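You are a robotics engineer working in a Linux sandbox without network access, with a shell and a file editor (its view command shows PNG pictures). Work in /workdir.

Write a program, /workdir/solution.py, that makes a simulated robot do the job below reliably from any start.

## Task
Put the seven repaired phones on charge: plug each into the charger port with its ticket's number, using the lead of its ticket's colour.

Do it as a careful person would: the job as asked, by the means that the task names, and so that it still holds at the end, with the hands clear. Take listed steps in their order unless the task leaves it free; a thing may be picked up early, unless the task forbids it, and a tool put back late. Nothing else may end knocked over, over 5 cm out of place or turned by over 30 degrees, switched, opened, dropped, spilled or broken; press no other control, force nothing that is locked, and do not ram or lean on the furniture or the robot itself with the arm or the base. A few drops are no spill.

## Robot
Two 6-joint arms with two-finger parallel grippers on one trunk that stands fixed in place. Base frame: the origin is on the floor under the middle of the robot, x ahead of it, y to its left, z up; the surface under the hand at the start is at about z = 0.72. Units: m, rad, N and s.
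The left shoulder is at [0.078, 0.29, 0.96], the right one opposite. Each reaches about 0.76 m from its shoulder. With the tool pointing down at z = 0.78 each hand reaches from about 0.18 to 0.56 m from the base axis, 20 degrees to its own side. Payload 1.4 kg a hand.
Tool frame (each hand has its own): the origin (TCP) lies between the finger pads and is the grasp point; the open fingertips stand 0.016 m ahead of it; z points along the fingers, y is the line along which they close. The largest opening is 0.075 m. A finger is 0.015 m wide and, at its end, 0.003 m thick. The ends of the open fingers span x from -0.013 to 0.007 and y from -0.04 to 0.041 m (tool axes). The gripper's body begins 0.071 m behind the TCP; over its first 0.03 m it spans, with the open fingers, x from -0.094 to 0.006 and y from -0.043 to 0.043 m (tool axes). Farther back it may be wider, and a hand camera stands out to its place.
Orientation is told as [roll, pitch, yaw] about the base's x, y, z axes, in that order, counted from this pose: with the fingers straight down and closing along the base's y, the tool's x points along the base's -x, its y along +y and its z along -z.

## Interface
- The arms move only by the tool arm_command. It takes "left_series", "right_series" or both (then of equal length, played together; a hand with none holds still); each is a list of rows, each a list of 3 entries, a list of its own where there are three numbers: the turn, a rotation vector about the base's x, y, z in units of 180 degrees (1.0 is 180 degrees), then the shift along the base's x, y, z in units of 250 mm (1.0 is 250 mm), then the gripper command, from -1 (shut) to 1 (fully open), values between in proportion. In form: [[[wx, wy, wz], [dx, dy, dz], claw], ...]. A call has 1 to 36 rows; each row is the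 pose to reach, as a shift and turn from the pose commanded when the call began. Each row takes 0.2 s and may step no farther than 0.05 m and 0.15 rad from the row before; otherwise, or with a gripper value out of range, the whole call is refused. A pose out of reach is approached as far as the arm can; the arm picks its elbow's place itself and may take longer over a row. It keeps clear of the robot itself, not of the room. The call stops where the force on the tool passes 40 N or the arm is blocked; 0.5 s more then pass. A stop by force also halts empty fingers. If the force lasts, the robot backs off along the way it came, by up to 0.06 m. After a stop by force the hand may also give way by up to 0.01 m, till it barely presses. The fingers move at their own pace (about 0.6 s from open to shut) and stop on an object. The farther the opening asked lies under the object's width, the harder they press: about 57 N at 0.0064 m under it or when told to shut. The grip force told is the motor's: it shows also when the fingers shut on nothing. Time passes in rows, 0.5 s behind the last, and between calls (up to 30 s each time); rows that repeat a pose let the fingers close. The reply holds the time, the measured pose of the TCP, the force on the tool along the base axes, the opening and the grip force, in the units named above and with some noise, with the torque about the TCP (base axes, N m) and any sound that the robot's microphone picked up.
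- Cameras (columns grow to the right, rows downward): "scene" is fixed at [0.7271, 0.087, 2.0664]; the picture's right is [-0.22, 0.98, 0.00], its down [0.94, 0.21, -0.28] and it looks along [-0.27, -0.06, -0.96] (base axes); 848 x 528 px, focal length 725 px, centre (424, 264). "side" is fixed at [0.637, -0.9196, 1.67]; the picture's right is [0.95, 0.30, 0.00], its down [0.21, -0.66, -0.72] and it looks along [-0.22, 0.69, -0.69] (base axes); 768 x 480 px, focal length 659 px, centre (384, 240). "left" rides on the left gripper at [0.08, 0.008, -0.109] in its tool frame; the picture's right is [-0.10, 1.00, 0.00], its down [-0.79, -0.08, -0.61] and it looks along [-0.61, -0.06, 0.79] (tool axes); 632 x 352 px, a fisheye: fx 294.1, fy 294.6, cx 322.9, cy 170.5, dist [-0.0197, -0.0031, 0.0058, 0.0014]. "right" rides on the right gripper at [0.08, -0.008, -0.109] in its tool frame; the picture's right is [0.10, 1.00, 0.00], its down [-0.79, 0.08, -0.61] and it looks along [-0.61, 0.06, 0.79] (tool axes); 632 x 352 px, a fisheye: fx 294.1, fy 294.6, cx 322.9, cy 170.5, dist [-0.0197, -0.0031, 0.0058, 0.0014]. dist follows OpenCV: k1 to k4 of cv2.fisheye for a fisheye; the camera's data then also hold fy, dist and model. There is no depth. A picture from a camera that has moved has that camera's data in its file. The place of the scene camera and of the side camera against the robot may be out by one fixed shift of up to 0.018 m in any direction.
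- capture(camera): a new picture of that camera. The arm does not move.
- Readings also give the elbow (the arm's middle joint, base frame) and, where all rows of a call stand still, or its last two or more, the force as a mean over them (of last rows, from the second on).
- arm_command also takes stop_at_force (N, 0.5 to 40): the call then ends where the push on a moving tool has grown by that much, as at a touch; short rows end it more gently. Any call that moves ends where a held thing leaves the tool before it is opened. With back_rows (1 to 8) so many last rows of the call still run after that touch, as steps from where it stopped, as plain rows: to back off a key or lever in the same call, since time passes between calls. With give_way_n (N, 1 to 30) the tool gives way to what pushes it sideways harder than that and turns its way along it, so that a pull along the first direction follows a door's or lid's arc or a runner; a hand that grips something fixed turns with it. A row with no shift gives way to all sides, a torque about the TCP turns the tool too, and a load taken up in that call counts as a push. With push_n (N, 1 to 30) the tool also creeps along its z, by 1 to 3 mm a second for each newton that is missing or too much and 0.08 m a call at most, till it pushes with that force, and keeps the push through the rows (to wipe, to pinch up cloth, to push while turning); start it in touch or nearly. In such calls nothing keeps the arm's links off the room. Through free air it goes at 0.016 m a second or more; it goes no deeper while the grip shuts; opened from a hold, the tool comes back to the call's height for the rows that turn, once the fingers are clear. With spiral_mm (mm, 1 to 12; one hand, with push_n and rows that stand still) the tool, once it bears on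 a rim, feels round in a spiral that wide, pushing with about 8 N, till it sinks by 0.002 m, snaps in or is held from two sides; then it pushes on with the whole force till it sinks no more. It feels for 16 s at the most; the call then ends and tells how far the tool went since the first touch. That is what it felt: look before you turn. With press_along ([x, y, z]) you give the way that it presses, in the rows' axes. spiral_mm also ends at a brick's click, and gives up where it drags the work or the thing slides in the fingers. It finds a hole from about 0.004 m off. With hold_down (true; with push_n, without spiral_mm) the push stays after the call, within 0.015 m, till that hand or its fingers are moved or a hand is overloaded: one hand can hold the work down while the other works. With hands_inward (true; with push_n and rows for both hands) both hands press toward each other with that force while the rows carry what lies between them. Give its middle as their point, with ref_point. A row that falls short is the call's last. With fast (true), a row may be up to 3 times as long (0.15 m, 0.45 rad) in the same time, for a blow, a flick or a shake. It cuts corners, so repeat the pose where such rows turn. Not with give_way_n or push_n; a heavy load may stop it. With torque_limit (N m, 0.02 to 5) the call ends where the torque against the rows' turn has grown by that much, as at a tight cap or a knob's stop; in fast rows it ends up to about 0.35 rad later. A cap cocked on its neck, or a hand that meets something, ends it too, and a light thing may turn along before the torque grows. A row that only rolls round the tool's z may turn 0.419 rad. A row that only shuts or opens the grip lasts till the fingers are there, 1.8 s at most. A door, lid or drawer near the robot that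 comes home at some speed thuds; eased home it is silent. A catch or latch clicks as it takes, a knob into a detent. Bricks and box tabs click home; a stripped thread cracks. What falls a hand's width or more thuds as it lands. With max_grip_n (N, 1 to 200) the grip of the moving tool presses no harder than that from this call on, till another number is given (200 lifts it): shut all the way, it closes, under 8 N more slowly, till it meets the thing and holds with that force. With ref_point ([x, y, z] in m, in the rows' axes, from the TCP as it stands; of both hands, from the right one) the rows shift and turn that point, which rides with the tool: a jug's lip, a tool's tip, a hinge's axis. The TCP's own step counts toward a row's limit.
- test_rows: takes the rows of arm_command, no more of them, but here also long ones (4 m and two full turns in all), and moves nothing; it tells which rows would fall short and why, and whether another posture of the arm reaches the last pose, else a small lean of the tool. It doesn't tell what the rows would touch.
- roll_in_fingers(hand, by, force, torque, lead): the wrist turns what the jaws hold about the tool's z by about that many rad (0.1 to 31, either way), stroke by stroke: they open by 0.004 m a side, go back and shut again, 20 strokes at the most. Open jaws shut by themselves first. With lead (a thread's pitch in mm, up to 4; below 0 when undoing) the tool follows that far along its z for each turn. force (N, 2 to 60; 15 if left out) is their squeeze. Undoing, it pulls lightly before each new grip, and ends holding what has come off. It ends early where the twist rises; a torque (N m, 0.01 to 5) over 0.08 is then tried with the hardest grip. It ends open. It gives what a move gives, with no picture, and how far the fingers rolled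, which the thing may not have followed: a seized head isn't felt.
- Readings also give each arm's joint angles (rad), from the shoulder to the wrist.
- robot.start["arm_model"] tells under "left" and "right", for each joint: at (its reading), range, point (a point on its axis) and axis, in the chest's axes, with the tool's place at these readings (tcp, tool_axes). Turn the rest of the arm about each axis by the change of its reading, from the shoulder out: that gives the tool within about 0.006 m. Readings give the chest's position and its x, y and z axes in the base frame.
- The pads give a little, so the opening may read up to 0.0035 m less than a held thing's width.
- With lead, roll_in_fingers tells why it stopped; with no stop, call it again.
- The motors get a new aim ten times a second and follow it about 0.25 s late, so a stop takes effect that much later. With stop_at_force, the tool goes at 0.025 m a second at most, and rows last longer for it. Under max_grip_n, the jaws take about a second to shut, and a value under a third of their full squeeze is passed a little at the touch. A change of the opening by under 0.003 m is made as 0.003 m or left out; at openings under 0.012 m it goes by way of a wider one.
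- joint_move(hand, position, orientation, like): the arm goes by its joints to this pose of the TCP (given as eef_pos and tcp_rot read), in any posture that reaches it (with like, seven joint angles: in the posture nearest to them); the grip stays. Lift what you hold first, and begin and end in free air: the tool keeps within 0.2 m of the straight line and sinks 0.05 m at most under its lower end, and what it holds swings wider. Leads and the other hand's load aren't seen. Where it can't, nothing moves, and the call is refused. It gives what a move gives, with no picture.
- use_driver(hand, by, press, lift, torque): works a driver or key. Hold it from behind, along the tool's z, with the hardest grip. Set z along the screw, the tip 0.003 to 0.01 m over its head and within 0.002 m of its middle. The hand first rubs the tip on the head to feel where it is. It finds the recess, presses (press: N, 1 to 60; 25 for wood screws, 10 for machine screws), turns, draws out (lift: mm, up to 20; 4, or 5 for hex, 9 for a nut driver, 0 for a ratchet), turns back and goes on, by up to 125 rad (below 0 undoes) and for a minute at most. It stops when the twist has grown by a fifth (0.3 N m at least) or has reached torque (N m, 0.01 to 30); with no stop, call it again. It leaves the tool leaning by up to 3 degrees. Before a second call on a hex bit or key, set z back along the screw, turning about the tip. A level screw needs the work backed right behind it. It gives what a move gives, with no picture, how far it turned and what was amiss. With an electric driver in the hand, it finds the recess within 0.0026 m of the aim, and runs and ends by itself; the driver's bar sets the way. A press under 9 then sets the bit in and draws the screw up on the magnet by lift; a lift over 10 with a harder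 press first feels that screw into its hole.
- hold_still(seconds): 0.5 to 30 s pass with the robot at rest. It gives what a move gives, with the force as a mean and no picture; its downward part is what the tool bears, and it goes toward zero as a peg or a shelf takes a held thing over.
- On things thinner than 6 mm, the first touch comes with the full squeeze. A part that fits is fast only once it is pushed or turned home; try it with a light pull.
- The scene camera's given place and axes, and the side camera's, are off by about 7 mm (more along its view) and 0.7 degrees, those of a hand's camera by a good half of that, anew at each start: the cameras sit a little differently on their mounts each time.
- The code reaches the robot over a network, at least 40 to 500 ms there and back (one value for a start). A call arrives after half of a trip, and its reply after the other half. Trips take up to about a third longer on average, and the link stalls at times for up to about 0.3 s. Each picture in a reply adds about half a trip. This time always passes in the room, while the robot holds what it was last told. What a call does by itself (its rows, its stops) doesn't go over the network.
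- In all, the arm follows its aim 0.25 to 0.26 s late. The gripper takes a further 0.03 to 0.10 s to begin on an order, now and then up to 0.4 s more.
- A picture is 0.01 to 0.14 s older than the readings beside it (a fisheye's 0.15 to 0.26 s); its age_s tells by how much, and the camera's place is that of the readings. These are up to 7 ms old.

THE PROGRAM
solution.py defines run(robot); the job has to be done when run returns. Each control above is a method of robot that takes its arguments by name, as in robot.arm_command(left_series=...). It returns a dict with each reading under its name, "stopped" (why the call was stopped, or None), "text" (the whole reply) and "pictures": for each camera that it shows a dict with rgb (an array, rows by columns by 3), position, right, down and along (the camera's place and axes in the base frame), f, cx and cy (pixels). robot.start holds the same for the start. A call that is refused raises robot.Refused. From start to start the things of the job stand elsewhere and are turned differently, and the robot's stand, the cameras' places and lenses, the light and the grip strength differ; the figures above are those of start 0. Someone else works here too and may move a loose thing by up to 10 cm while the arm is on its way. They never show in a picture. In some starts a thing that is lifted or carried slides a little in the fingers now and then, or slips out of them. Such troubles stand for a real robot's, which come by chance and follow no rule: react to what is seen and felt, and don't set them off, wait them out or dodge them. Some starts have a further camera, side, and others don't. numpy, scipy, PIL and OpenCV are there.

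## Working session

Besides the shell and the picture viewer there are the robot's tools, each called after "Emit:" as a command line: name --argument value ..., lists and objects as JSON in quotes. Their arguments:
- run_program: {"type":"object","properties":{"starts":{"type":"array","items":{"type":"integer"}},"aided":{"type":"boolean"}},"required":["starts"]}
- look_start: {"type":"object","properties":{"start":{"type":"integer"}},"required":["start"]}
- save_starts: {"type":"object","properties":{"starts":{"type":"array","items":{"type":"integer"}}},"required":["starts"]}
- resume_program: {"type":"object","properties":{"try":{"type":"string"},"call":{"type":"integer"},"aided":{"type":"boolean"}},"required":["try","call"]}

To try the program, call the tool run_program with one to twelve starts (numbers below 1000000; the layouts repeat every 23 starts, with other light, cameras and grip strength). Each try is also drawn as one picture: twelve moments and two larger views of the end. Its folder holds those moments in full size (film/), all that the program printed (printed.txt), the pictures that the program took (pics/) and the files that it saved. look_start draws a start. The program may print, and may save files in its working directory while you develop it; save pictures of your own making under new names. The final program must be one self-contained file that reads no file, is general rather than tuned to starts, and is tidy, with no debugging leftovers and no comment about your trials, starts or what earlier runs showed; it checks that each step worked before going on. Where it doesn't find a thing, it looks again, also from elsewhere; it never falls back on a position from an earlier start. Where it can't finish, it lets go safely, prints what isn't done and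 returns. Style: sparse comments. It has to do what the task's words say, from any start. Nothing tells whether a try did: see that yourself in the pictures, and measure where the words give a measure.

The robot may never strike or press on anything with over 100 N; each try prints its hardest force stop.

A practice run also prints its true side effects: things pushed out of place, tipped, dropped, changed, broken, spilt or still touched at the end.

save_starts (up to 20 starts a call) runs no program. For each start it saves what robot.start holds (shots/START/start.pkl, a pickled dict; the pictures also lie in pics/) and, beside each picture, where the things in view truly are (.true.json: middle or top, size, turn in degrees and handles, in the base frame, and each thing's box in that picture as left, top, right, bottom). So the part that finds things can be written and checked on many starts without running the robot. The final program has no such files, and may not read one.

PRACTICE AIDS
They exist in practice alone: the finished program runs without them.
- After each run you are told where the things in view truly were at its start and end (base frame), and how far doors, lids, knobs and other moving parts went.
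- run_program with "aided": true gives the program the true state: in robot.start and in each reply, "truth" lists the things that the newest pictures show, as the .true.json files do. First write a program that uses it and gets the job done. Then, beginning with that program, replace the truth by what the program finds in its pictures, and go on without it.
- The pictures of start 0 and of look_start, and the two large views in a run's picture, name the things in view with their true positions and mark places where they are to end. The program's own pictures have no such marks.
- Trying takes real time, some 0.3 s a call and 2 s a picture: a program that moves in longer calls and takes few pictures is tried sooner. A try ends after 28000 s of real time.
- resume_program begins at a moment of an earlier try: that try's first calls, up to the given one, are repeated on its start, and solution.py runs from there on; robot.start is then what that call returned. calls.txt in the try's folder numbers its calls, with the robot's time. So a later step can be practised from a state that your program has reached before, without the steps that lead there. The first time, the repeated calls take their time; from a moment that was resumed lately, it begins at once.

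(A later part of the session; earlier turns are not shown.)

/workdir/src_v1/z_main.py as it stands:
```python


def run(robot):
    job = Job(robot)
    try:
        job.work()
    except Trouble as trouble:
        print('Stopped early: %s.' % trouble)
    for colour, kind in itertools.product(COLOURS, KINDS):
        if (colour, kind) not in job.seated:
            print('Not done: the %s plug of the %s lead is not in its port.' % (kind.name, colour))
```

```bash
cd /workdir; cat src/a_geometry.py src/b_rack.py
```

```text
"""Puts the seven repaired phones on charge.

All planning is done in the rack's frame: origin on the table under the middle of the
charger's face, x into the rack, y to the left, z up. The hand cameras find their own
pose in that frame from the rack's edges, so the arms' reading errors drop out.
"""
import itertools
from collections import Counter, namedtuple
from contextlib import suppress
from functools import cache

import cv2
import numpy as np
from scipy.optimize import least_squares, linear_sum_assignment
from scipy.spatial.transform import Rotation

MM = 0.001
X, Y, Z = np.eye(3)
SIDES = {'left': 1, 'right': -1}
TABLE_HEIGHT = 0.72
inv = np.linalg.inv
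norm = np.linalg.norm


# ---------------------------------------------------------------- geometry

def turn(vector):
    return Rotation.from_rotvec(vector).as_matrix()


def rotvec(matrix):
    return Rotation.from_matrix(matrix).as_rotvec()


def frame(position=(0, 0, 0), axes=np.eye(3)):
    pose = np.eye(4)
    pose[:3, :3], pose[:3, 3] = axes, position
    return pose


def flat(x, y, z, yaw=0.0):
    return frame((x, y, z), turn(Z * yaw))


def apply(pose, points):
    return np.asarray(points, float) @ pose[:3, :3].T + pose[:3, 3]


def nudged(pose, step):
    """The pose turned about its own origin by step[:3] and shifted by step[3:]."""
    return frame(pose[:3, 3] + step[3:], turn(step[:3]) @ pose[:3, :3])


def shifted(pose, shift):
    return frame(pose[:3, 3] + shift, pose[:3, :3])


def gap(goal, pose):
    return np.r_[rotvec(goal[:3, :3] @ pose[:3, :3].T), goal[:3, 3] - pose[:3, 3]]


def heading(pose):
    return np.arctan2(pose[1, 0], pose[0, 0])


def squared(axes):
    u, _, v = np.linalg.svd(np.array(axes, float))
    return u @ v


def ramp(value, low, high):
    return np.clip((value - low) / (high - low), 0, 1)


def sample(image, uv):
    grid = uv.astype(np.float32).reshape(len(uv), -1, 2)
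    values = cv2.remap(image, grid[..., 0], grid[..., 1], cv2.INTER_LINEAR)
    return values.reshape(uv.shape[:-1] + image.shape[2:])


def grown(mask, pixels):
    kernel = cv2.getStructuringElement(cv2.MORPH_ELLIPSE, (2 * pixels + 1,) * 2)
    return cv2.dilate(mask.astype(np.uint8), kernel) > 0


class Lens:
    def __init__(self, picture):
        self.focal = np.array([picture['f'], picture['fy']])
        self.centre = np.array([picture['cx'], picture['cy']])
        self.terms = np.r_[picture['dist'][::-1], 1.0]
        rows, columns = np.indices(picture['rgb'].shape[:2])
        m = (np.dstack([columns, rows]) - self.centre) / self.focal
        radius = norm(m, axis=2) + 1e-9
        angle = radius
        for _ in range(6):
            angle = radius / np.polyval(self.terms, angle ** 2)
        self.rays = np.dstack([m * (np.sin(angle) / radius)[..., None], np.cos(angle)])
        self.rim = radius > 1.04
        self.rim[[0, 1, -2, -1]] = self.rim[:, [0, 1, -2, -1]] = True

    def project(self, pose, points):
        q = (points - pose[:3, 3]) @ pose[:3, :3]
        radius = np.hypot(q[..., 0], q[..., 1]) + 1e-12
        angle = np.arctan2(radius, q[..., 2])
        scale = angle * np.polyval(self.terms, angle ** 2) / radius
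        return q[..., :2] * scale[..., None] * self.focal + self.centre


# ---------------------------------------------------------------- edge fitting

Edges = namedtuple('Edges', 'points along bright part')


def edges_of(lines):
    """Sample points on lines given as (from, to, bright side, count, part)."""
    rows = []
    for a, b, bright, count, part in lines:
        a, b = np.array(a, float), np.array(b, float)
        rows += [(a + (b - a) * (k + 1) / (count + 1), (b - a) / norm(b - a), bright, part)
                 for k in range(count)]
    return Edges(*map(np.array, zip(*rows)))


def rectangle(middle, u, v, sign, counts, part):
    lines = []
    for s in (1, -1):
        lines.append((middle + s * v - u, middle + s * v + u, -s * sign * v / norm(v), counts[0], part))
        lines.append((middle + s * u - v, middle + s * u + v, -s * sign * u / norm(u), counts[1], part))
    return lines


def edge_normals(lens, pose, edges):
    uv = lens.project(pose, edges.points)
    along = lens.project(pose, edges.points + 1e-4 * edges.along) - uv
    bright = lens.project(pose, edges.points + 1e-4 * edges.bright) - uv
    normal = along[:, ::-1] * [-1, 1] / norm(along, axis=1, keepdims=True)
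    return uv, normal * np.sign((normal * bright).sum(1))[:, None]


def edge_offsets(grey, uv, normal, reach):
    """How far along each normal the picture's edge lies, and how clear it is."""
    steps = np.arange(-reach - 1, reach + 1.01, 0.5)
    profile = sample(grey, uv[:, None] + steps[None, :, None] * normal[:, None])
    rise, steps, i = profile[:, 4:] - profile[:, :-4], steps[2:-2], np.arange(len(uv))
    k = np.argmax((rise * np.exp(-0.5 * (steps / reach) ** 2))[:, 1:-1], 1) + 1
    for _ in range(2):
        k = np.clip(k + (rise[i, k + 1] > rise[i, k]) - (rise[i, k - 1] > rise[i, k]), 1, len(steps) - 2)
    a, b, c = rise[i, k - 1], rise[i, k], rise[i, k + 1]
    offset = steps[k] + 0.25 * (a - c) / np.minimum(a - 2 * b + c, -1e-6)
    return offset.clip(-reach, reach), ramp(b / (profile[i, k + 2] + 25), 0.08, 0.38) * (b >= a) * (b >= c)


EdgeFit = namedtuple('EdgeFit', 'pose information matched share')


def fit_edges(lens, grey, pose, edges, spread, reaches=(7, 5, 4, 3, 2, 2), guess=None):
    """The camera pose near `pose` at which the model's edges lie on the picture's."""
    step = np.zeros(6) if guess is None else gap(guess, pose)
    prior = np.diag(np.repeat(spread, 3) ** -2.0)
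    if len(edges.points) < 10:
        return EdgeFit(pose, prior, 0, 0.0)
    for reach in reaches:
        uv, normal = edge_normals(lens, nudged(pose, step), edges)
        offset, clear = edge_offsets(grey, uv, normal, reach)
        slope = np.array([((lens.project(nudged(pose, step + d), edges.points) - uv) * normal).sum(1)
                          for d in 1e-5 * np.eye(6)]).T / 1e-5
        change = np.zeros(6)
        for _ in range(6):
            weight = clear / (1 + ((offset - slope @ change) * 4 / reach) ** 2) ** 2
            information = slope.T @ (slope * weight[:, None]) + prior
            change = np.linalg.solve(information, slope.T @ (weight * offset) - prior @ step)
        step = step + change
    matched = (clear > 0.2) & (abs(offset - slope @ change) < 0.8)
    return EdgeFit(nudged(pose, step), information, matched.sum(), matched.mean())


def grey_of(rgb):
    return cv2.GaussianBlur(rgb.max(2).astype(np.float32), (0, 0), 0.6)


# ---------------------------------------------------------------- fingers

FINGER_BACK = MM * np.array([(5.45, 2.86, 13.9), (5.7, 7.6, -13.7), (6.0, 20.45, -45)])
FINGER_FRONT = MM * np.array([(-5.7, 0, 13.9), (-22, 0.3, -5), (-52, 2.45, -38)])
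FINGER_TIP = MM * np.array([5.45, 0, 13.9])


def finger_edges(opening):
    lines = []
    for s in (1, -1):
        back, front, tip = [(p + Y * opening / 2) * [1, s, 1] for p in (FINGER_BACK, FINGER_FRONT, FINGER_TIP)]
        lines += [(back[k], back[k + 1], s * Y, 7, 'back') for k in (0, 1)]
        lines += [(front[k], front[k + 1], -s * Y, 7, 'front') for k in (0, 1)]
        lines.append((tip + s * Y * MM, back[0] - s * Y * MM, Z, 3, 'tip'))
    return edges_of(lines)


def finger_mask(lens, mount, opening):
    mask = np.zeros(lens.rim.shape, np.uint8)
    root = MM * np.array([(6, 25, -55), (6, 26, -70), (6, 0, -70), (-60, 2, -60), (-30, 25, -60)])
    ends = (np.vstack([FINGER_TIP, FINGER_BACK[:2], FINGER_FRONT[:2]]),
            np.vstack([FINGER_BACK[1:], FINGER_FRONT[1:], root]))
    for s, corners in itertools.product((1, -1), ends):
        uv = lens.project(mount, (corners + Y * opening / 2) * [1, s, 1])
        cv2.fillConvexPoly(mask, cv2.convexHull((uv * 16).astype(np.int32)), 1, shift=4)
    top = lens.project(mount, MM * np.array([0, 0, -62.0]))
    mask[int(top[1]):, 110:530] = 1
    return (mask > 0) | lens.rim


# ---------------------------------------------------------------- rack

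CHARGER = MM * np.array([(0, -107.3, 20.1), (148.6, 107.3, 58.3)])
BASE_FRONT, BASE_ENDS = 14.1 * MM, (-0.3655, 0.4475)
PHONE_Y = [0.157 + 0.08165 * k for k in (3, 2, 1, 0)] + [-0.157 - 0.08165 * k for k in (0, 1, 2)]
TICKET_X, TICKET_Z, TICKET_HALF = 48.1 * MM, 31.45 * MM, (31.5 * MM, 25.4 * MM)


def charger_port(number):
    return MM * np.array([0, (4 - number) * 28.0, 31.3])


def phone_port(slot):
    return np.array([-0.8 * MM, PHONE_Y[slot], 25.1 * MM])


def ticket_pose(slot, skew):
    return flat(TICKET_X, PHONE_Y[slot], TICKET_Z, skew)


def rack_edges(skews):
    (x0, _, z0), (x1, y, z1) = CHARGER
    lines = [((x0, -y, z0), (x0, y, z0), Z, 24, 'charger'), ((x1, -y, z1), (x1, y, z1), -X, 12, 'charger'),
             ((BASE_FRONT, BASE_ENDS[0], 0), (BASE_FRONT, BASE_ENDS[1], 0), -X, 60, 'base')]
    for s in (1, -1):
        lines += [((x0, s * y, z0), (x0, s * y, z1), -s * Y, 5, 'flank'),
                  ((x0, s * y, z1), (x1, s * y, z1), -s * Y, 8, 'flank')]
    for k, skew in enumerate(skews):
        u, v, _, middle = ticket_pose(k, skew)[:3].T
        lines += rectangle(middle, u * TICKET_HALF[0], v * TICKET_HALF[1], 1, (6, 6), 'ticket %d' % k)
        lines += rectangle(charger_port(k + 1), Y * 6.75 * MM, Z * 2.87 * MM, -1, (3, 1), 'port')
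        lines += rectangle(phone_port(k), Y * 4.3 * MM, Z * 1.2 * MM, -1, (3, 1), 'socket')
    return edges_of(lines)


def behind_charger(eye, points):
    ray = eye - points
    a, b = (CHARGER[0] + 0.5 * MM - points) / ray, (CHARGER[1] - 0.5 * MM - points) / ray
    enter, leave = np.minimum(a, b).max(-1), np.maximum(a, b).min(-1)
    return (enter < leave) & (leave > 0)


def in_sight(edges, lens, pose, hidden):
    eye, points, part = pose[:3, 3], edges.points, edges.part
    ray = eye - points
    face_size = -ray[:, 0] / (ray ** 2).sum(1)
    seen = sample((~hidden).astype(np.float32), lens.project(pose, points)) > 0.99
    seen &= ~behind_charger(eye, points)
    seen &= (part != 'flank') | (ray[:, 1] * points[:, 1] < 0)
    seen &= (part != 'base') | (ray[:, 2] * BASE_FRONT < -ray[:, 0] * 0.017)
    seen &= ((part != 'socket') | (face_size > 3.3)) & ((part != 'port') | (face_size > 1.7))
    return Edges(*(column[seen] for column in edges))


def best_aim(lens, grey, pose, edges, hidden, reach):
    """The turn of the camera, up to `reach` pixels, that best lays the edges on the picture."""
    if len(edges.points) < 10:
        return pose
    uv, normal = edge_normals(lens, pose, edges)
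    soft = cv2.GaussianBlur(np.log(grey + 25), (0, 0), 2)
    slope = np.dstack([cv2.Sobel(soft, -1, 1, 0), cv2.Sobel(soft, -1, 0, 1)]) / 8
    slope *= (~hidden / (norm(slope, axis=2) + 0.05))[..., None]
    angles = np.arange(-reach, reach + 1, 2) / lens.focal[0]
    turns = np.array(list(itertools.product(angles, angles, angles[::2])))
    flow = np.array([lens.project(pose @ frame(axes=turn(d)), edges.points) - uv for d in 1e-4 * np.eye(3)]) / 1e-4
    score = (sample(slope, uv + np.einsum('tk,knd->tnd', turns, flow)) * normal).sum((1, 2))
    return pose @ frame(axes=turn(turns[score.argmax()]))


def track_rack(lens, grey, pose, edges, hidden, spread, reach):
    guess = best_aim(lens, grey, pose, in_sight(edges, lens, pose, hidden), hidden, reach) if reach else pose
    return fit_edges(lens, grey, pose, in_sight(edges, lens, guess, hidden), spread, guess=guess)


def find_rack(lens, grey, pose, edges, hidden):
    """Searches the whole table for the rack's pattern of light and dark; `pose` is in the base frame."""
    cell, corner = 0.008, np.array([-0.06, -0.42, 0])
    x, y = np.meshgrid(np.arange(corner[0], 0.17, cell), np.arange(corner[1], 0.5, cell), indexing='ij')
    pattern = np.zeros(x.shape, np.float32)
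    pattern[(x < -0.02) | (y < BASE_ENDS[0] - 0.015) | (y > BASE_ENDS[1] + 0.015)] = 0.5
    pattern[(x > 0) & (x < 0.14) & (y > BASE_ENDS[0]) & (y < BASE_ENDS[1]) & (abs(y) > 0.14)] = -1
    pattern[(x > 0.01) & (x < 0.15) & (abs(y) < 0.09)] = 1
    for middle in PHONE_Y:
        pattern[(abs(x - TICKET_X) < TICKET_HALF[0]) & (abs(y - middle) < TICKET_HALF[1])] = 1
    light = np.log(grey + 8)
    level = np.percentile(light[:150][~hidden[:150]], [8, 60]).mean()
    light = cv2.GaussianBlur((np.tanh(4 * (light - level)) * ~hidden).astype(np.float32), (0, 0), 1.5)
    x, y = np.meshgrid(np.arange(0.2, 0.95, cell), np.arange(-0.85, 0.85, cell), indexing='ij')
    grid, tilts, found = np.dstack([x, y, np.full(x.shape, TICKET_Z)]), np.radians([-6, -3, 0, 3, 6]), []
    for yaw, roll, pitch in itertools.product(np.radians(np.arange(-20, 21, 4)), tilts, tilts):
        camera = inv(flat(0, 0, TABLE_HEIGHT, yaw)) @ nudged(pose, np.r_[roll, pitch, 0, 0, 0, 0])
        match = cv2.matchTemplate(sample(light, lens.project(camera, grid)), pattern, cv2.TM_CCORR)
        at = np.unravel_index(match.argmax(), match.shape)
        found.append((match[at], shifted(camera, corner - grid[at] * [1, 1, 0])))
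    fits = []
    for _, camera in sorted(found, key=lambda item: -item[0])[:4]:
        for reach in (10, 0):
            fit = track_rack(lens, grey, camera, edges, hidden, (0.06, 0.03), reach)
            camera = fit.pose
        fits.append(fit)
    return max(fits, key=lambda fit: fit.matched)
```

```bash
cd /workdir; cat src/c_view.py
```

```text
# ---------------------------------------------------------------- leads in a picture

HUES = {'green': -2.6, 'yellow': -1.53, 'orange': -0.75, 'red': 0.0, 'purple': 1.18, 'blue': 2.03}
LEAST_SATURATION = [0.3 if colour == 'green' else 0.42 for colour in HUES]
COLOURS = list(HUES) + ['white']
TABLE_ZONE = ((-0.34, 0.008), (-0.48, 0.56))

Kind = namedtuple('Kind', 'name length width height shell')
WIDE = Kind('wide', 25 * MM, 15.5 * MM, 7.6 * MM, 10 * MM)
NARROW = Kind('narrow', 22 * MM, 11.5 * MM, 6.4 * MM, 6.5 * MM)
KINDS = (WIDE, NARROW)
CABLE = Kind('cable', 17 * MM, 3.8 * MM, 3.8 * MM, 0)
SLEEVE = (9 * MM, 3.6 * MM, 2.6 * MM)

Plug = namedtuple('Plug', 'colour kind pose misfit seen')
Strand = namedtuple('Strand', 'kind pose distance')


def hue_of(tone):
    """Nearest hue and saturation of colours that are given relative to the table's."""
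    hue = np.arctan2(tone[..., 2] - tone[..., 1], tone[..., 0] - tone[..., 1])
    nearest = np.cos(hue[..., None] - np.array(list(HUES.values()), np.float32)).argmax(-1)
    return nearest, np.ptp(tone, axis=-1) / (tone.max(-1) + 0.05)


def plug_solids(kind):
    """Corners of a plug's body, top face, sleeve and metal shell; the origin is the body's middle."""
    box = np.array(list(itertools.product((1, -1), repeat=3))) / 2
    ring = np.array([(0, np.cos(a), np.sin(a)) for a in np.arange(8) * np.pi / 4])
    body, end = box * kind[1:4], X * kind.length / 2
    sleeve = np.vstack([ring * SLEEVE[1] - end, ring * SLEEVE[2] - end - X * SLEEVE[0]])
    shell = box * [kind.shell, 0.72 * kind.width, 0.5 * kind.height] + end + X * kind.shell / 2
    return body, body[::2], sleeve, shell


def outside(corners, pixels):
    """Signed distance of pixels from the convex outline of the corners."""
    hull = corners[cv2.convexHull(corners.astype(np.float32), returnPoints=False)[:, 0]]
    side = np.roll(hull, -1, 0) - hull
    normal = side[:, ::-1] * [1, -1] / (norm(side, axis=1, keepdims=True) + 1e-9)
    return (pixels @ normal.T - (hull * normal).sum(1)).max(1)


class View:
    """A hand camera's picture, with the camera's pose in the rack's frame."""

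    def __init__(self, lens, rgb, pose, fingers):
        self.lens, self.rgb, self.pose, self.fingers = lens, rgb, pose, fingers
        rays = lens.rays @ pose[:3, :3].T
        ground = pose[:3, 3] - rays * (pose[2, 3] / np.minimum(rays[..., 2:], -1e-3))
        self.open = ~grown(fingers, 1)
        self.below_ports = ground[..., 0] * pose[2, 3] < 0.018 * (ground[..., 0] - pose[0, 3])
        self.table = self.open.copy()
        for axis, (low, high) in enumerate(TABLE_ZONE):
            self.table &= (ground[..., axis] > low) & (ground[..., axis] < high)
        middle = self.table & (ground[..., 0] > -0.24) & (ground[..., 1] > -0.4) & (ground[..., 1] < 0.48)
        self.tone = self.relative_to_table(rgb, middle if middle.sum() > 500 else ~fingers)
        nearest, saturation = hue_of(self.tone)
        lit = ramp(self.tone.max(2), 0.2, 0.35)
        strong = grown((saturation * lit > np.take(LEAST_SATURATION, nearest)) & ~fingers, 2)
        tint = ramp(saturation, 0.04, 0.65) * lit * strong
        self.share = {colour: (tint * (nearest == k)).astype(np.float32) for k, colour in enumerate(HUES)}
        red, green, blue = cv2.split(self.tone)
        pale = ramp((blue - red) / (blue + 0.05), 0.03, 0.15) * ramp(blue / (green + 0.01), 0.9, 0.98) * ~strong
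        self.pale = pale * ramp(blue, 0.28, 0.42)
        self.share['white'] = (pale * ramp(blue, 0.4, 0.8) + ramp(blue, 1.15, 1.75) * ~strong) / 2
        self.leads = sum(self.share.values())

    def relative_to_table(self, rgb, where):
        usual = np.median(rgb[where], 0)
        plain = self.table & (abs(np.log((rgb + 1.0) / usual)).max(2) < 0.35)
        small = np.where(plain[..., None], rgb, usual).astype(np.uint8)[::4, ::4]
        local = cv2.resize(cv2.medianBlur(np.ascontiguousarray(small), 19).astype(np.float32), rgb.shape[1::-1])
        return rgb / (cv2.GaussianBlur(local, (0, 0), 8) + 1)

    def project(self, points):
        return self.lens.project(self.pose, points)

    def at(self, image, points):
        return sample(image.astype(np.float32, copy=False), self.project(points))

    def fit_plug(self, colour, kind, guess, moves=((X * MM, Y * MM), (Z / 20,)), raised=False):
        """Lays a plug's outline on the picture; other leads and the fingers may hide part of it."""
        solids, levels, image = plug_solids(kind), (1, 0, 1, 0), self.share[colour]
        known = (self.open if raised else self.table) * (1 - ramp(self.leads - image, 0.2, 0.6))
        if colour == 'white' and raised:
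            levels, image, known = (1, 0, 1, 0.3), self.pale, known * self.below_ports
        elif colour == 'white':
            levels = (0.55, 1, 0.9, 0.25)
        steps = np.array([np.r_[0, 0, 0, d] for d in moves[0]] + [np.r_[w, 0, 0, 0] for w in moves[1]])
        state = np.zeros(len(steps))
        outline = lambda v, solid: self.project(apply(nudged(guess, v @ steps), solid))
        for margin in (4 * MM, 2.5 * MM):
            box = outline(state, solids[0] + np.sign(solids[0]) * [margin, margin, margin / 3])
            region = cv2.fillConvexPoly(np.zeros(known.shape, np.uint8), cv2.convexHull(box.round().astype(np.int32)), 1)
            rows, columns = np.nonzero(region * known)
            if len(rows) < 40:
                return Plug(colour, kind, guess, 9.0, 0.0)
            pixels, weight, share = np.c_[columns, rows], known[rows, columns], image[rows, columns]

            def cover(v):
                model = np.max([level * (0.5 - 0.5 * np.tanh(outside(outline(v, solid), pixels)))
                                for solid, level in zip(solids, levels) if level], 0)
                return model * np.clip((weight * model) @ share / ((weight * model) @ model + 1e-6), 0.7, 1.05)

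            state = least_squares(lambda v: np.r_[weight * (cover(v) - share), 0.05 * v], state,
                                  max_nfev=12, xtol=0.01, ftol=1e-3).x
        model, body = cover(state), outline(state, solids[0])
        misfit = weight @ (model - share) ** 2 / (weight @ model ** 2 + 1)
        seen = weight[outside(body, pixels) < 0].sum() / cv2.contourArea(cv2.convexHull(body.astype(np.float32)))
        return Plug(colour, kind, nudged(guess, state @ steps), misfit, min(seen, 1.0))

    def plugs(self, colour):
        """Fits of both kinds at every spot where a plug of this colour may lie on the table."""
        cell, zone = 1.5 * MM, TABLE_ZONE
        x, y = np.meshgrid(np.arange(*zone[0], cell), np.arange(*zone[1], cell), indexing='ij')
        own = ramp(self.share[colour], 0.1, 0.6) * self.table
        layers = [self.at(own, np.dstack([x, y, 0 * x + z * MM])) for z in (1.2, 3.5, 5.8)]
        solid, low = np.min(layers, 0), layers[1]
        blobs = cv2.GaussianBlur(solid, (0, 0), 3.5 * MM / cell)
        peaks = np.argwhere((blobs > 0.5) & (blobs == cv2.dilate(blobs, np.ones((11, 11)))))
        inner = np.array(list(itertools.product((-8, -4, 0, 4, 8), (-4, 0, 4))))
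        outer = np.array([(a, b) for a in (-8, -3, 3, 8) for b in (-10.5, 10.5)] + [(16, -4), (16, 0), (16, 4)]
                         + [(-17, 7), (-17, -7)])
        tail = np.array([(-15, 0), (-18, 0), (-21, 0), (-24, 0)])
        yaws = np.arange(36) * np.pi / 18
        spin = np.array([turn(Z * a)[:2, :2] for a in yaws]) * MM / cell
        shifts = np.array(list(itertools.product(range(-4, 5, 2), repeat=2)))
        found = []
        for peak in sorted(peaks, key=lambda p: -blobs[tuple(p)])[:10]:
            def mean(image, points):
                cells = peak + shifts[:, None, None] + np.einsum('yab,nb->yna', spin, points)
                return sample(image, cells[..., ::-1]).mean(-1)

            score = mean(solid, inner) - mean(solid, outer) + 0.5 * mean(low, tail)
            s, a = np.unravel_index(score.argmax(), score.shape)
            spot = np.array(zone)[:, 0] + (peak + shifts[s]) * cell
            if score[s, a] > 0.6 and all(norm(spot - fits[0].pose[:2, 3]) > 0.012 for fits in found):
                found.append([self.fit_plug(colour, kind, flat(*spot, kind.height / 2, yaws[a])) for kind in KINDS])
        return found

    def strands(self, colour, point):
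        """Where this lead lies bare enough for the fingers, by the distance along it from a point.

        Each strand heads along the lead toward that point."""
        span = np.arange(-150, 151)
        points = np.dstack([*np.meshgrid(point[0] + span * MM, point[1] + span * MM, indexing='ij'),
                            np.full((len(span),) * 2, 2 * MM)])
        own = self.at(ramp(self.share[colour], 0.1, 0.5) * self.table, points)
        busy = self.at(np.maximum(ramp(self.leads, 0.25, 0.6), ~self.table), points)
        foreign = self.at(ramp(self.leads - self.share[colour], 0.25, 0.6), points)
        u, v = np.mgrid[-15:16, -15:16]
        yaws, line, score = np.arange(18) * np.pi / 18, [], []
        mean = lambda image, patch: cv2.filter2D(image, -1, patch / patch.sum())
        for yaw in yaws:
            along, across = abs(u * np.cos(yaw) + v * np.sin(yaw)), abs(v * np.cos(yaw) - u * np.sin(yaw))
            between, under = (along < 9) & (across < 6), (along < 9) & (across > 5) & (across < 12)
            line.append(mean(own, (along < 8) & (across < 1.2)) - 1.5 * mean(foreign, between))
            score.append(line[-1] - 4 * mean(busy, under) - 4 * mean(foreign, between))
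        score = np.array(score)
        trace = grown(np.max(line, 0) > 0.35, 5)
        if not trace.any():
            return []
        apart = np.where(trace, np.hypot(*np.meshgrid(span, span)), np.inf)
        distance, reached = np.full(trace.shape, np.inf), apart == apart.min()
        for step in range(0, 300, 2):
            distance[reached] = np.minimum(distance[reached], apart.min() + step)
            reached = grown(reached, 2) & trace
        distance = np.where(np.isinf(distance), 300 + apart, distance)
        best = score.max(0)
        strands = []
        for cell in np.argwhere((best > 0.6) & (best >= cv2.dilate(best, np.ones((5, 5)))))[:, :, None]:
            yaw = yaws[score[:, cell[0, 0], cell[1, 0]].argmax()]
            ends = (cell + np.outer([np.cos(yaw), np.sin(yaw)], [5, -5])).round().astype(int).clip(0, len(span) - 1)
            yaw += np.pi * np.less(*distance[tuple(ends)][::-1])
            strands.append(Strand(CABLE, flat(*points[tuple(cell[:, 0])], yaw), distance[tuple(cell[:, 0])] * MM))
        return sorted(strands, key=lambda strand: strand.distance)

    def clutter(self, pose, xs, ys, ignore=None):
        """The share of a patch, given in mm in the pose's axes, that leads cover or that can't be seen."""
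        x, y = np.meshgrid(xs, ys)
        points = apply(flat(*pose[:2, 3], 2 * MM, heading(pose)), MM * np.dstack([x, y, 0 * x]))
        leads = self.at(self.leads - self.share.get(ignore, 0), points)
        return np.mean(ramp(leads, 0.25, 0.6) + 0.3 * (1 - self.at(self.open, points)))


# ---------------------------------------------------------------- tickets

GLYPHS = """
....###.... ...####.... ...#####... ......###.. ..#######.. ....###.... .#########.
..#####.... ..#######.. ..#######.. .....####.. .########.. ...######.. .#########.
.######.... .###..###.. .###..###.. ....#####.. .###....... ..###.###.. ......####.
..#.###.... .###...###. ..#....###. ....#####.. .###....... .###....... ......###..
....###.... .......##.. .......##.. ...##.###.. .###.###... .###....... ......###..
....###.... ......###.. ....#####.. ..###.###.. .########.. .#######... .....###...
....###.... .....###... ....####... ..##..###.. .#########. .########.. .....###...
....###.... ....####... ....#####.. .##...###.. ..#....###. .###...###. ....###....
....###.... ...###..... .......###. .##...###.. .......###. .###...###. ....###....
....###.... ..###...... .##....###. ########### .......###. .###...###. ...###.....
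....###.... ..###...... .###..####. ......####. .###...###. .###...##.. ...###.....
.#########. .#########. .########.. ......###.. ..#######.. ..#######.. ...###.....
.#########. .#########. ..######... .......##.. ..######... ...#####... ...###.....
"""
DIGITS = np.array([[[c == '#' for c in word] for word in line.split()]
                   for line in GLYPHS.strip().splitlines()], float).swapaxes(0, 1)

Ticket = namedtuple('Ticket', 'colour number skew clarity')


def read_ticket(view, slot):
    """Colour, number and skew of one ticket, or None where it can't be made out."""
    pose = ticket_pose(slot, 0)
    edges = edges_of(rectangle(pose[:3, 3], X * TICKET_HALF[0], Y * TICKET_HALF[1], 1, (8, 8), 'ticket'))
    hidden = view.at(grown(view.fingers, 2), edges.points) > 0
    if hidden.any() or behind_charger(view.pose[:3, 3], edges.points).any():
        return None
    uv, normal = edge_normals(view.lens, view.pose, edges)
    offset, clear = edge_offsets(grey_of(view.rgb), uv, normal, 3)
    moves = (np.cross(Z, edges.points - pose[:3, 3]), X, Y, edges.bright)
    slope = np.array([((view.project(edges.points + 1e-4 * m) - uv) * normal).sum(1) / 1e-4 for m in moves]).T
    skew = np.linalg.lstsq(slope * clear[:, None], offset * clear, rcond=None)[0][0]
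    x, y = np.meshgrid(np.arange(13, -26, -1) * MM, np.arange(19, -20, -1) * MM, indexing='ij')
    patch = view.at(view.tone, apply(ticket_pose(slot, skew), np.dstack([x, y, 0 * x])))
    paper = np.median(patch[:, [0, -1]], (0, 1))
    ink = norm(patch - paper, axis=2)[:, 3:-3].reshape(13, 3, 11, 3).mean((1, 3))
    likeness = np.array([np.corrcoef(ink.ravel(), digit.ravel())[0, 1] for digit in DIGITS])
    second, best = np.sort(likeness)[-2:]
    if not (best > 0.7 and best - second > 0.05):
        return None
    nearest, saturation = hue_of(paper)
    return Ticket(COLOURS[nearest] if saturation > 0.38 else 'white', likeness.argmax() + 1, skew, best)
```

```bash
cd /workdir; cat src/d_arm.py src/f_insert.py
```

```text
# ---------------------------------------------------------------- arms

JOINTS = [0, 1, 3, 4, 5, 6]
STIFFNESS = np.array([80, 80, 80, 10, 10, 10.0])
DOWN = np.diag([-1.0, 1.0, -1.0])
FULL_OPENING = 0.075
BODY_FRONT, BODY_TOP = 0.203, 0.895
RANGES = {'left': (-0.16, 0.47), 'right': (-0.45, 0.20)}


class Trouble(Exception):
    """A step that didn't work and may be tried again."""


def hand(x, y, z, yaw=0.0, lean=25):
    """A tool pose with the fingers leaning forward by `lean` degrees."""
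    return frame((x, y, z), turn(Z * yaw) @ turn(-Y * np.radians(lean)) @ DOWN)


def camera_pose(picture):
    return frame(picture['position'], squared(np.transpose([picture[k] for k in ('right', 'down', 'along')])))


class Chain:
    def __init__(self, model, chest):
        self.home, self.limits, points, axes = (np.array(model[k])[JOINTS] for k in ('at', 'range', 'point', 'axis'))
        self.points, self.axes = points + chest, axes / norm(axes, axis=1, keepdims=True)
        self.tool = frame(np.add(model['tcp'], chest), squared(model['tool_axes']).T)

    def forward(self, joints):
        pose, axes, points = np.eye(4), [], []
        for axis, point, spin in zip(self.axes, self.points, turn(self.axes * (joints - self.home)[:, None])):
            axes.append(pose[:3, :3] @ axis)
            points.append(apply(pose, point))
            pose = pose @ frame(point - spin @ point, spin)
        pose = pose @ self.tool
        return pose, np.c_[axes, np.cross(axes, pose[:3, 3] - points)].T

    def inverse(self, goal, joints):
        for _ in range(25):
            pose, jacobian = self.forward(joints)
            error = gap(goal, pose)
            if abs(error).max() < 2e-5:
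                break
            step = np.linalg.solve(jacobian.T @ jacobian + 1e-5 * np.eye(6), jacobian.T @ error)
            joints = joints + step * min(1, 0.4 / abs(step).max())
        return joints, norm(error)


class Calibration:
    """Kalman filter for the rack's place and for each arm's joint offsets."""

    def __init__(self):
        self.state = np.zeros(28)
        self.variance = np.diag(np.r_[0.3, 0.3, 0.004, 0.3, ([0.03] * 6 + [0.004] * 3 + [0.002] * 3) * 2] ** 2)
        self.state[0] = 0.5

    def parts(self, side, state=None):
        state = self.state if state is None else state
        own = state[4:16] if side == 'left' else state[16:]
        return flat(state[0], state[1], TABLE_HEIGHT + state[2], state[3]), own[:6], nudged(np.eye(4), own[6:])

    @property
    def rack(self):
        return self.parts('left')[0]

    def tool(self, arm, state=None):
        rack, offsets, wrist = self.parts(arm.side, state)
        return inv(rack) @ arm.chain.forward(arm.joints + offsets)[0] @ arm.model_error @ wrist

    def update(self, arm, fit):
        noise = inv(fit.information) + np.diag(np.repeat([0.004, 0.0015], 3) ** 2)
        state = self.state
        for _ in range(3):
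            camera = self.tool(arm, state) @ arm.mount
            slope = np.array([gap(self.tool(arm, state + d) @ arm.mount, camera) for d in 1e-5 * np.eye(28)]).T / 1e-5
            gain = self.variance @ slope.T @ inv(slope @ self.variance @ slope.T + noise)
            state = self.state + gain @ (gap(fit.pose, camera) + slope @ (state - self.state))
        self.state, self.variance = state, self.variance - gain @ slope @ self.variance


class Arm:
    def __init__(self, robot, side, calibration):
        self.robot, self.side, self.calibration, self.range = robot, side, calibration, RANGES[side]
        self.chain = Chain(robot.start['arm_model'][side], np.array(robot.start['chest position']))
        self.read(robot.start)
        picture = robot.start['pictures'][side]
        self.lens = Lens(picture)
        self.given_mount = self.mount = inv(self.reading) @ camera_pose(picture)
        self.backdrop = grey_of(picture['rgb'])
        self.commanded, self.claw, self.correction = self.reading, 1.0, np.zeros(6)
        self.held = None

    def read(self, reply):
        value = lambda name: np.array(reply[self.side + '_' + name])
        self.reading = frame(value('eef_pos'), Rotation.from_euler('xyz', value('tcp_rot')).as_matrix() @ DOWN)
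        self.joints, self.opening = value('joint angles')[JOINTS], float(value('gripper_width'))

    @property
    def model_error(self):
        return inv(self.chain.forward(self.joints)[0]) @ self.reading

    @property
    def pose(self):
        """Where the tool truly is, in the rack's frame."""
        return nudged(self.calibration.tool(self), self.correction)

    def solve(self, goal, seed):
        rack, offsets, wrist = self.calibration.parts(self.side)
        joints, miss = self.chain.inverse(rack @ goal @ inv(self.model_error @ wrist), seed + offsets)
        return joints - offsets, miss

    def room(self, goal):
        """How far, in rad, the joints stay from their ends at this pose; below 0 if it's out of reach."""
        joints, miss = self.solve(goal, self.chain.home)
        low, high = self.chain.limits.T
        return -1.0 if miss > 1e-3 else min((joints - low).min(), (high - joints).min(), joints[2] - 0.35)

    def can_reach(self, goal):
        """Whether the joints allow the pose, clear of the robot's body and of the other, parked hand."""
        camera = apply(self.calibration.rack @ goal, self.mount[:3, 3])
        inward = SIDES[self.side] * (goal[1, 3] - self.range[self.side == 'right'])
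        return (camera[0] > BODY_FRONT or camera[2] > BODY_TOP) and inward > 0 and self.room(goal) > 0.05

    def command_for(self, goal, force=None, at=None):
        """The command under which the soft joints bring the tool to `goal` while it pushes with `force`."""
        joints, miss = self.solve(nudged(goal, -self.correction), self.joints)
        if miss > 0.01:
            raise Trouble('the %s arm cannot reach there' % self.side)
        if force is not None:
            axes = self.calibration.rack[:3, :3]
            load = np.r_[axes @ np.cross(goal[:3, :3] @ at, force), axes @ force]
            joints = joints + self.chain.forward(joints)[1].T @ load / STIFFNESS
        return self.chain.forward(joints)[0] @ self.model_error

    def play(self, commands, stride=0.03, rest=2):
        """Runs through the commands; tells whether the arm was stopped, and what was heard."""
        path = [self.commanded]
        for command in commands:
            origin, step = path[-1], gap(command, path[-1])
            count = int(max(norm(step[3:]) / stride, norm(step[:3]) / 0.12)) + 1
            path += [nudged(origin, step * (k + 1) / count) for k in range(count)]
        path, heard = path[1:] + path[-1:] * rest, ''
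        while path:
            steps = [gap(pose, self.commanded) for pose in path[:36]]
            rows = [[list(step[:3] / np.pi), list(step[3:] / 0.25), self.claw] for step in steps]
            reply = self.robot.arm_command(**{self.side + '_series': rows})
            self.read(reply)
            heard += ' '.join(line for line in reply['text'].splitlines() if line.startswith('heard'))
            if reply['stopped'] or 'out of reach' in reply['text']:
                self.commanded = self.reading
                note('STOP', self.side, str(reply['stopped'])[:150], [line[:160] for line in reply['text'].splitlines() if 'reach' in line])  #D
                return True, heard
            self.commanded, path = path[:36][-1], path[36:]
        if heard: note(heard)  #D
        return False, heard

    def move(self, *goals, **pace):
        stopped, _ = self.play([self.command_for(goal) for goal in goals], **pace)
        if stopped:
            raise Trouble('the %s arm was stopped on its way' % self.side)
        self.commanded = nudged(self.commanded, 0.5 * gap(self.reading, self.commanded))

    def set_jaws(self, opening):
        self.claw = float(np.clip(2 * opening / FULL_OPENING - 1, -1, 1))

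    def work_jaws(self, opening):
        self.set_jaws(opening)
        self.play([self.commanded], rest=4)

    def picture(self):
        picture = self.robot.capture(camera=self.side)['pictures'][self.side]
        self.reading = camera_pose(picture) @ inv(self.given_mount)
        if self.opening > FULL_OPENING - MM:
            self.backdrop = np.maximum(self.backdrop, grey_of(picture['rgb']))
        return picture['rgb']

    def find_mount(self):
        """Places the camera on the hand by the open fingers, which stay dark in every picture."""
        fit = fit_edges(self.lens, self.backdrop, self.given_mount, finger_edges(FULL_OPENING), (0.005, 0.004),
                        (22, 16, 12, 8, 5, 4, 3, 2, 2))
        note('mount', self.side, fit.share, gap(fit.pose, self.given_mount) * 1e3)  #D
        if fit.share > 0.6:
            self.mount = fit.pose


# ---------------------------------------------------------------- pushing a plug in

FLEX = 0.33 * MM
STANDOFF = 0.022
AIMS = [(0, 0), (0, 0), (0, 0), (0.9, 0), (-0.9, 0), (0, 1.5), (0, -1.5), (1.7, 0), (-1.7, 0)]


class Insertion:
    """Brings the tip of the held plug into a port by feel, through the arm's soft joints."""

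    def __init__(self, arm, port):
        self.arm, self.port = arm, port
        self.tip = apply(arm.held.pose, tip_of(arm.held.kind))
        self.trim, self.clicked = np.zeros(3), False

    def tool_at(self, offset):
        return frame(self.port + offset - tip_of(self.arm.held.kind)) @ inv(self.arm.held.pose)

    @property
    def offset(self):
        return apply(self.arm.pose, self.tip) - self.port

    def press(self, centre, steps):
        """Each step is a shift ahead and a shift up from the centre, in mm, and a push in N."""
        commands = [self.arm.command_for(self.tool_at(centre + self.trim + X * (x * MM + push * FLEX) + Z * z * MM),
                                         X * push, self.tip) for x, z, push in steps]
        stopped, heard = self.arm.play(commands)
        self.clicked |= 'snap' in heard
        if not self.clicked and (stopped or self.arm.opening < self.arm.held.kind.width - 4 * MM):
            raise Trouble('it jammed or left the fingers')
        return self.offset

    def steer(self, aim, gain):
        self.trim += gain * np.clip(aim - self.offset, -3 * MM, 3 * MM) * [0, 1, 1]

    def run(self):
        self.press(np.zeros(3), [(x, 0, 0) for x in (-16, -11, -7, -4)])
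        note('near', self.offset)  #D
        self.steer(np.zeros(3), 0.8)
        face = self.press(np.zeros(3), [(-2, 0, 0), (0, 0, 1), (1, 0, 2)])[0]
        note('touch', self.offset)  #D
        self.steer(np.zeros(3), 0.4)
        for y, z in AIMS:
            aim = np.array([min(face, 4 * MM), y * MM, z * MM + np.clip(0.5 * (face - 1.0 * MM), -2 * MM, 2 * MM)])
            sweep = [(0, z, 2.5) for z in (0, 2.5, 5, 5, 2.5, 0, -2.5, -5, -5, -2, 1, 2.5, 0)]
            pulse = [(1, 0, 5), (2, 0, 8), (2, 0, 10), (2, 0, 10), (2, 0, 10), (1, 0, 5), (0, 0, 2)]
            depth = self.press(aim, [(-4, 0, 0), (-4, 0, 0), (-2, 0, 0)] + sweep + pulse)[0]
            note('try', aim, self.offset, self.trim)  #D
            if self.clicked or depth > min(face, 1.8 * MM) + 1.2 * MM:
                if self.push_home(face):
                    return True
            else:
                face = min(face, depth)
            self.steer(aim, 0.7)
        return False

    def push_home(self, face):
        """Pushes ever harder, rocking the plug a little, till it clicks."""
        for push, rock in ((15, 0), (18, 0), (21, 3), (25, 3)):
            if self.clicked:
                break
            shares = ((1, 0, 0.3), (2, 0, 0.55), (3, 1, 0.8), (4, 1, 1), (4, -1, 1), (4, -1, 1), (3, 0, 0.7),
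                      (2, 0, 0.4), (1, 0, 0.1))
            depth = self.press(self.offset, [(x, z * rock, share * push) for x, z, share in shares])[0]
            note('push', push, self.offset)  #D
            if depth < face + 2 * MM:
                break
        return self.clicked
```

```bash
cd /workdir; cat src/e_plan.py; cat src/z_main.py dev/tail.py dev/build.sh
```

```text
# ---------------------------------------------------------------- grips and routes

TRAVEL_HEIGHT, CARRY_HEIGHT = 0.085, 0.05
ROOM_SIDES = (-0.50, 0.53)
WORKING_LEAN, LEANS = 25, (25, 12, 0, -10)
INSET = 3 * MM

Grip = namedtuple('Grip', 'arm lean backwards')


def tip_of(kind):
    return X * (kind.length / 2 + kind.shell)


def seated_pose(port, kind):
    return frame(port - X * kind.length / 2)


def fingertip_height(tool):
    return apply(tool, [FINGER_TIP, FINGER_FRONT[0]])[:, 2].min()


def grip_pose(place, kind, grip, along=0.0, lift=0.0):
    """The tool pose whose fingertips stand `lift` over the table at the rear of a plug that lies at `place`."""
    tool = hand(0, 0, 0, lean=grip.lean)
    shift = X * (INSET + along - kind.length / 2 - apply(tool, FINGER_TIP)[0]) + Z * (lift - fingertip_height(tool))
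    return flat(*place[:2, 3], 0, heading(place) + np.pi * grip.backwards) @ shifted(tool, shift)


def clear_of_room(tool):
    corners = np.vstack([FINGER_BACK, FINGER_FRONT + Y * FINGER_BACK]) + Y * 0.012
    x, y, z = apply(tool, np.vstack([corners, corners * [1, -1, 1], (0.09, 0, -0.11), (0, 0, -0.2)])).T
    top = np.where(abs(y) < CHARGER[1, 1] + 0.01, CHARGER[1, 2], TICKET_Z) + 4 * MM
    return not ((x > -2 * MM) & (z < top)).any() and ROOM_SIDES[0] < y.min() and y.max() < ROOM_SIDES[1]


def can_work_at(arm, tool):
    return clear_of_room(tool) and arm.can_reach(tool) and arm.can_reach(shifted(tool, Z * 0.05))


def grips(arms, thing, leans=LEANS):
    """The grips by which a plug or a strand can be taken from the table, the best first."""
    for backwards, lean, arm in itertools.product((False, True), leans, arms):
        if can_work_at(arm, grip_pose(thing.pose, thing.kind, Grip(arm, lean, backwards))):
            yield Grip(arm, lean, backwards)


def grip_at_port(arm, kind, port):
    tool = grip_pose(seated_pose(port, kind), kind, Grip(arm, WORKING_LEAN, False))
    return shifted(tool, Z * (port[2] - kind.height / 2))


def can_insert(arm, kind, port):
    tool = grip_at_port(arm, kind, port)
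    return arm.can_reach(shifted(tool, X * 0.008)) and arm.can_reach(shifted(tool, Z * 0.04 - X * 0.04))


def centred(pose):
    """A held plug's pose in the tool's frame; the jaws centre it and square it to themselves."""
    x, y = pose[:3, 0] * [1, 0, 1], Y * np.sign(pose[1, 1])
    return frame(pose[:3, 3] * [1, 0, 1], squared(np.c_[x, y, np.cross(x, y)]))


def arch(start, goal, anchor, anchored, overshoot):
    """Poses that carry a plug high enough for its lead to clear the others, without tugging the far end.

    The lead's bight trails behind; going a little too far lays it down straight."""
    way = gap(goal, start)
    nearing = norm(goal[:2, 3] - anchor) < 0.1
    top = np.clip(1.3 * abs(way[4]), CARRY_HEIGHT, 0.28 if anchored else 0.19 if nearing else 0.13)
    way[4] += np.clip(way[4] / 4, -overshoot, overshoot) * nearing
    route = []
    for share in np.linspace(0, 1, 9):
        pose = nudged(start, share * way)
        if 0 < share < 1 and abs(way[4]) > 0.1:
            pose[0, 3] = min(pose[0, 3], -0.11)
        free = np.sqrt(max((0.36 if anchored else 0.32) ** 2 - norm(pose[:2, 3] - anchor) ** 2, 0))
        pose[2, 3] = np.clip(free, CARRY_HEIGHT, top)
        route.append(pose)
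    return route + [shifted(route[-1], Z * (CARRY_HEIGHT - route[-1][2, 3])), goal]


# ---------------------------------------------------------------- what to move next

LEAD_LENGTH = 0.42
LOOSE_SPAN, ANCHORED_SPAN = 0.42, 0.36
SPACING = 0.047
BEAM = 150
RESTING_X, LANES = -0.075, np.arange(-0.40, 0.43, 0.02)

Move = namedtuple('Move', 'key grip spot last')


def twin(key):
    return key[0], NARROW if key[1] is WIDE else WIDE


def closeness(distance, scale=0.022):
    return np.exp(-(distance / scale) ** 2)


def resting_pair(lane):
    return (RESTING_X, lane + SPACING / 2), (RESTING_X, lane - SPACING / 2)


class Lie(namedtuple('Lie', 'ports spots')):
    """How a lead lies: for each end the y of its port, and its spot on the table or None if it's plugged in."""

    @property
    def done(self):
        return not any(self.spots)

    @property
    def ys(self):
        return [spot[1] if spot else port for spot, port in zip(self.spots, self.ports)]

    @cache
    def covers(self, spot):
        """The harm to a plug on this spot, which the plugged-in lead may lie across or loop round."""
        middle, half = np.mean(self.ports), np.ptp(self.ports) / 2
        depth, angles = np.sqrt(max(2 * (LEAD_LENGTH / np.pi) ** 2 - half ** 2, 1e-4)), np.linspace(0, np.pi, 50)
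        loop = np.c_[-0.033 - depth * np.sin(angles), middle + half * np.cos(angles)]
        return closeness(norm(loop - spot, axis=1).min()) + 0.8 * (abs(spot[1] - middle) < half)

    @cache
    def crowds(self, lane):
        """How much this lead is in the way of laying another one down round y = lane."""
        if self.done:
            return sum(map(self.covers, resting_pair(lane)))
        return 3 * closeness(max(min(self.ys) - lane, lane - max(self.ys), SPACING / 2) - SPACING / 2, 0.017)

    @cache
    def effort(self, goal):
        """The cost of going on to another lie, which is high if the ends have to be laid down on the way."""
        ways = list(zip(self.ys, goal.ys))
        lengths = [abs(a - b) for a, b in ways]
        one_arm = all(any(low < min(way) and max(way) < high for low, high in RANGES.values()) for way in ways)
        direct = one_arm and min(lengths) < LOOSE_SPAN - SPACING
        return 0.1 * sum(map(bool, goal.spots)) + 0.1 * sum(lengths) + 1.5 * (not direct)

    def steps(self, others, may_sort):
        """Where this lead may go next, with the cost: into both ports, to its phone, or aside."""
        done = self._replace(spots=(None, None))
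        nested = sum(abs(other.ports[1]) < abs(self.ports[1]) for other in others if not other.done)
        harm = sum(done.covers(spot) for other in others for spot in other.spots if spot)
        yield self.effort(done) + harm + 0.01 * nested, done
        if may_sort and all(self.spots):
            home = self.ports[1] + SPACING / 2
            for lane in (home, *LANES):
                goal = self._replace(spots=(resting_pair(home)[0], None) if lane == home else resting_pair(lane))
                crowding = sum(other.crowds(lane) for other in others)
                if lane == home or crowding < 0.3 and abs(lane - np.mean(self.ys)) > 0.05:
                    yield self.effort(goal) + crowding, goal


def outlook(lies):
    """A guess at what it costs to finish from here."""
    total = 0
    for lie in lies:
        done = lie._replace(spots=(None, None))
        if not lie.done:
            total += 0.1 + 0.4 * lie.effort(done) + 0.2 * sum(done.covers(spot) for other in lies if other is not lie for spot in other.spots if spot)
    return total


class Bench:
    """Where the plugs are and where they belong. A plug's key is its colour and kind."""

    def __init__(self, arms):
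        self.arms = arms
        self.ports, self.loose, self.seated = {}, {}, set()
        self.sortings = Counter()

    def place(self, key):
        return self.loose[key].pose[:2, 3] if key in self.loose else self.ports[key][:2]

    def guess(self, key, place):
        self.seated.discard(key)
        self.loose[key] = Plug(*key, flat(min(place[0], -0.05), place[1], key[1].height / 2), 9.0, 0.0)

    def seat(self, key):
        self.seated.add(key)
        del self.loose[key]

    def lie(self, colour):
        keys = [(colour, kind) for kind in KINDS]
        return Lie(tuple(self.ports[key][1] for key in keys),
                   tuple(None if key in self.seated else tuple(self.place(key)) for key in keys))

    def next_errand(self, colours):
        """A lead and a target for each end, None being its port.

        A plugged-in lead would cover loose plugs that lie before its ports, so the leads are sorted first.
        This is the first step of the cheapest whole plan that a beam search finds."""
        beam = [(0, (), tuple(map(self.lie, COLOURS)))]
        left = lambda lies: [k for k, lie in enumerate(lies) if COLOURS[k] in colours and not lie.done]
        while left(beam[0][2]):
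            plans = {lies: (cost, steps, lies) for cost, steps, lies in beam if not left(lies)}
            for cost, steps, lies in beam:
                for k in left(lies):
                    may_sort = self.sortings[COLOURS[k]] + sum(step[0] == k for step in steps) < 3
                    for price, lie in lies[k].steps(lies[:k] + lies[k + 1:], may_sort):
                        after = lies[:k] + (lie,) + lies[k + 1:]
                        if after not in plans or cost + price < plans[after][0]:
                            plans[after] = cost + price, steps + ((k, lie),), after
            beam = sorted(plans.values(), key=lambda plan: plan[0] + outlook(plan[2]))[:BEAM]
        k, lie = beam[0][1][0]
        self.whole = beam[0]  #D
        self.sortings[COLOURS[k]] += not lie.done
        return COLOURS[k], {kind: spot for kind, spot in zip(KINDS, lie.spots) if (COLOURS[k], kind) not in self.seated}

    def moves(self, key, target):
        """For each arm, the farthest it can take this end toward its target, with the move's worth."""
        here, other, anchored = self.place(key), self.place(twin(key)), twin(key) in self.seated
        goal = self.ports[key][:2] if target is None else target
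        span, side = ANCHORED_SPAN if anchored else LOOSE_SPAN, 1 if key[1] is WIDE else -1
        for arm in self.arms:
            grip = next(grips([arm], self.loose[key]), None)
            if grip is None:
                continue
            low, high = max(arm.range[0], other[1] - span), min(arm.range[1], other[1] + span)
            if low <= goal[1] <= high and (target is not None or can_insert(arm, key[1], self.ports[key])):
                swap = max(0, side * (other[1] - goal[1]) + 0.02) * (not anchored)
                worth = 0.3 + abs(goal[1] - here[1]) / 4 - 3 * swap - 0.3 * closeness(goal[1] - other[1])
                if target is not None or grip[1:] == (WORKING_LEAN, False):
                    yield worth, Move(key, grip, target, True)
                else:
                    yield worth - 0.1, Move(key, grip, (RESTING_X, here[1]), False)
            y = np.clip(goal[1], low + 0.015, high - 0.015)
            if not anchored and side * (y - other[1]) < SPACING:
                y = other[1] + side * SPACING
            gain = abs(goal[1] - here[1]) - abs(goal[1] - y)
            yield (gain / 4 if gain > 0.03 else -1), Move(key, grip, (RESTING_X, y), False)

    def next_move(self, colour, targets):
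        options = [option for kind, target in targets.items() for option in self.moves((colour, kind), target)]
        return max(options, key=lambda option: option[0])[1]

    def resting_spots(self, arm, held, wish):
        """Poses in which the arm might lay the held plug down, with their cost."""
        key = held[:2]
        other, span = self.place(twin(key)), ANCHORED_SPAN if twin(key) in self.seated else LOOSE_SPAN
        others = np.array([self.place(k) for k in self.ports if k != key])
        spots = []
        for x, y in itertools.product(np.arange(-0.155, -0.05, 0.01), wish[1] + np.arange(-0.15, 0.151, 0.01)):
            if arm.range[0] < y < arm.range[1]:
                crowd = closeness(norm((others - [x, y]) * [0.6, 1], axis=1), 0.025).sum()
                stretch = max(0, norm([x, y] - other) - span)
                spots.append((abs(y - wish[1]) + 0.7 * abs(x - wish[0]) + 0.5 * crowd + 10 * stretch, x, y))
        for yaw in (0, 0.6, -0.6, 1.2, -1.2, 1.7, -1.7, 2.3, -2.3):
            poses = [(cost, flat(x, y, held.kind.height / 2, yaw)) for cost, x, y in sorted(spots)]
            if any(can_work_at(arm, pose @ inv(held.pose)) for _, pose in poses[:60:4]):
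                return poses
        raise Trouble('there is no place to lay it')


def clearest(spots, arm, held, clutter=None):
    """The best of the spots that the arm can reach, given how cluttered each looks."""
    patch = np.arange(-26, 24, 2), np.arange(-20, 21, 2)
    if clutter:
        spots = sorted(spots, key=lambda spot: spot[0] + clutter(spot[1], *patch, held.colour))
    for _, pose in spots:
        if can_work_at(arm, pose @ inv(held.pose)):
            return pose
    raise Trouble('there is no place to lay it')


def run(robot):
    job = Job(robot)
    try:
        job.work()
    except (Trouble, robot.Refused) as trouble:
        print('Stopped early: %s.' % trouble)
        with suppress(robot.Refused):
            job.recover()
    for colour, kind in itertools.product(COLOURS, KINDS):
        if (colour, kind) not in job.bench.seated:
            print('Not done: the %s plug of the %s lead is not in its port.' % (kind.name, colour))

import pickle as _pk, time as _t
_LOG=[]; _N=[0]; _ROBOT=[None]
np.set_printoptions(precision=2,suppress=True,linewidth=200)
def _fmt(a):
    if isinstance(a,(float,np.floating)): return '%.4g'%a
    if isinstance(a,np.ndarray) and abs(a).max()<1 and a.size<4: return str(np.round(a*1e3,1))+'mm'
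    return str(a)
def note(*a,view=None,arm=None):
    line='%d %s'%(_N[0],' '.join(map(_fmt,a))); rec=dict(line=line,call=_N[0])
    if view is not None: rec.update(jpg=cv2.imencode('.png',view.rgb)[1],pose=view.pose,mount=arm.mount,opening=arm.opening,side=arm.side,held=arm.held and (arm.held.colour,arm.held.kind.name,arm.held.pose),rack=arm.calibration.parts(arm.side)[0],truth=_ROBOT[0].truth)
    _LOG.append(rec)
class _Spy:
    def __init__(s,r): s.r=r; s.start=r.start; s.Refused=r.Refused; s.truth=None
    def __getattr__(s,n):
        def f(**k):
            _N[0]+=1; rep=getattr(s.r,n)(**k); s.truth=rep.get('truth'); s.last=rep; return rep
        return f
_run=run
def run(robot):
    _ROBOT[0]=_Spy(robot); t=_t.time()
    try: _run(_ROBOT[0])
    finally:
        open('notes.txt','w').write('\n'.join(r['line'] for r in _LOG)+'\n'); _pk.dump(_LOG,open('notes.pkl','wb')); print('real %d s'%(_t.time()-t))
#!/bin/bash
# build.sh [main file]
cd /workdir; cat src/[a-y]_*.py ${1:-src/z_main.py} dev/tail.py > solution.py; python3 -m py_compile solution.py
```

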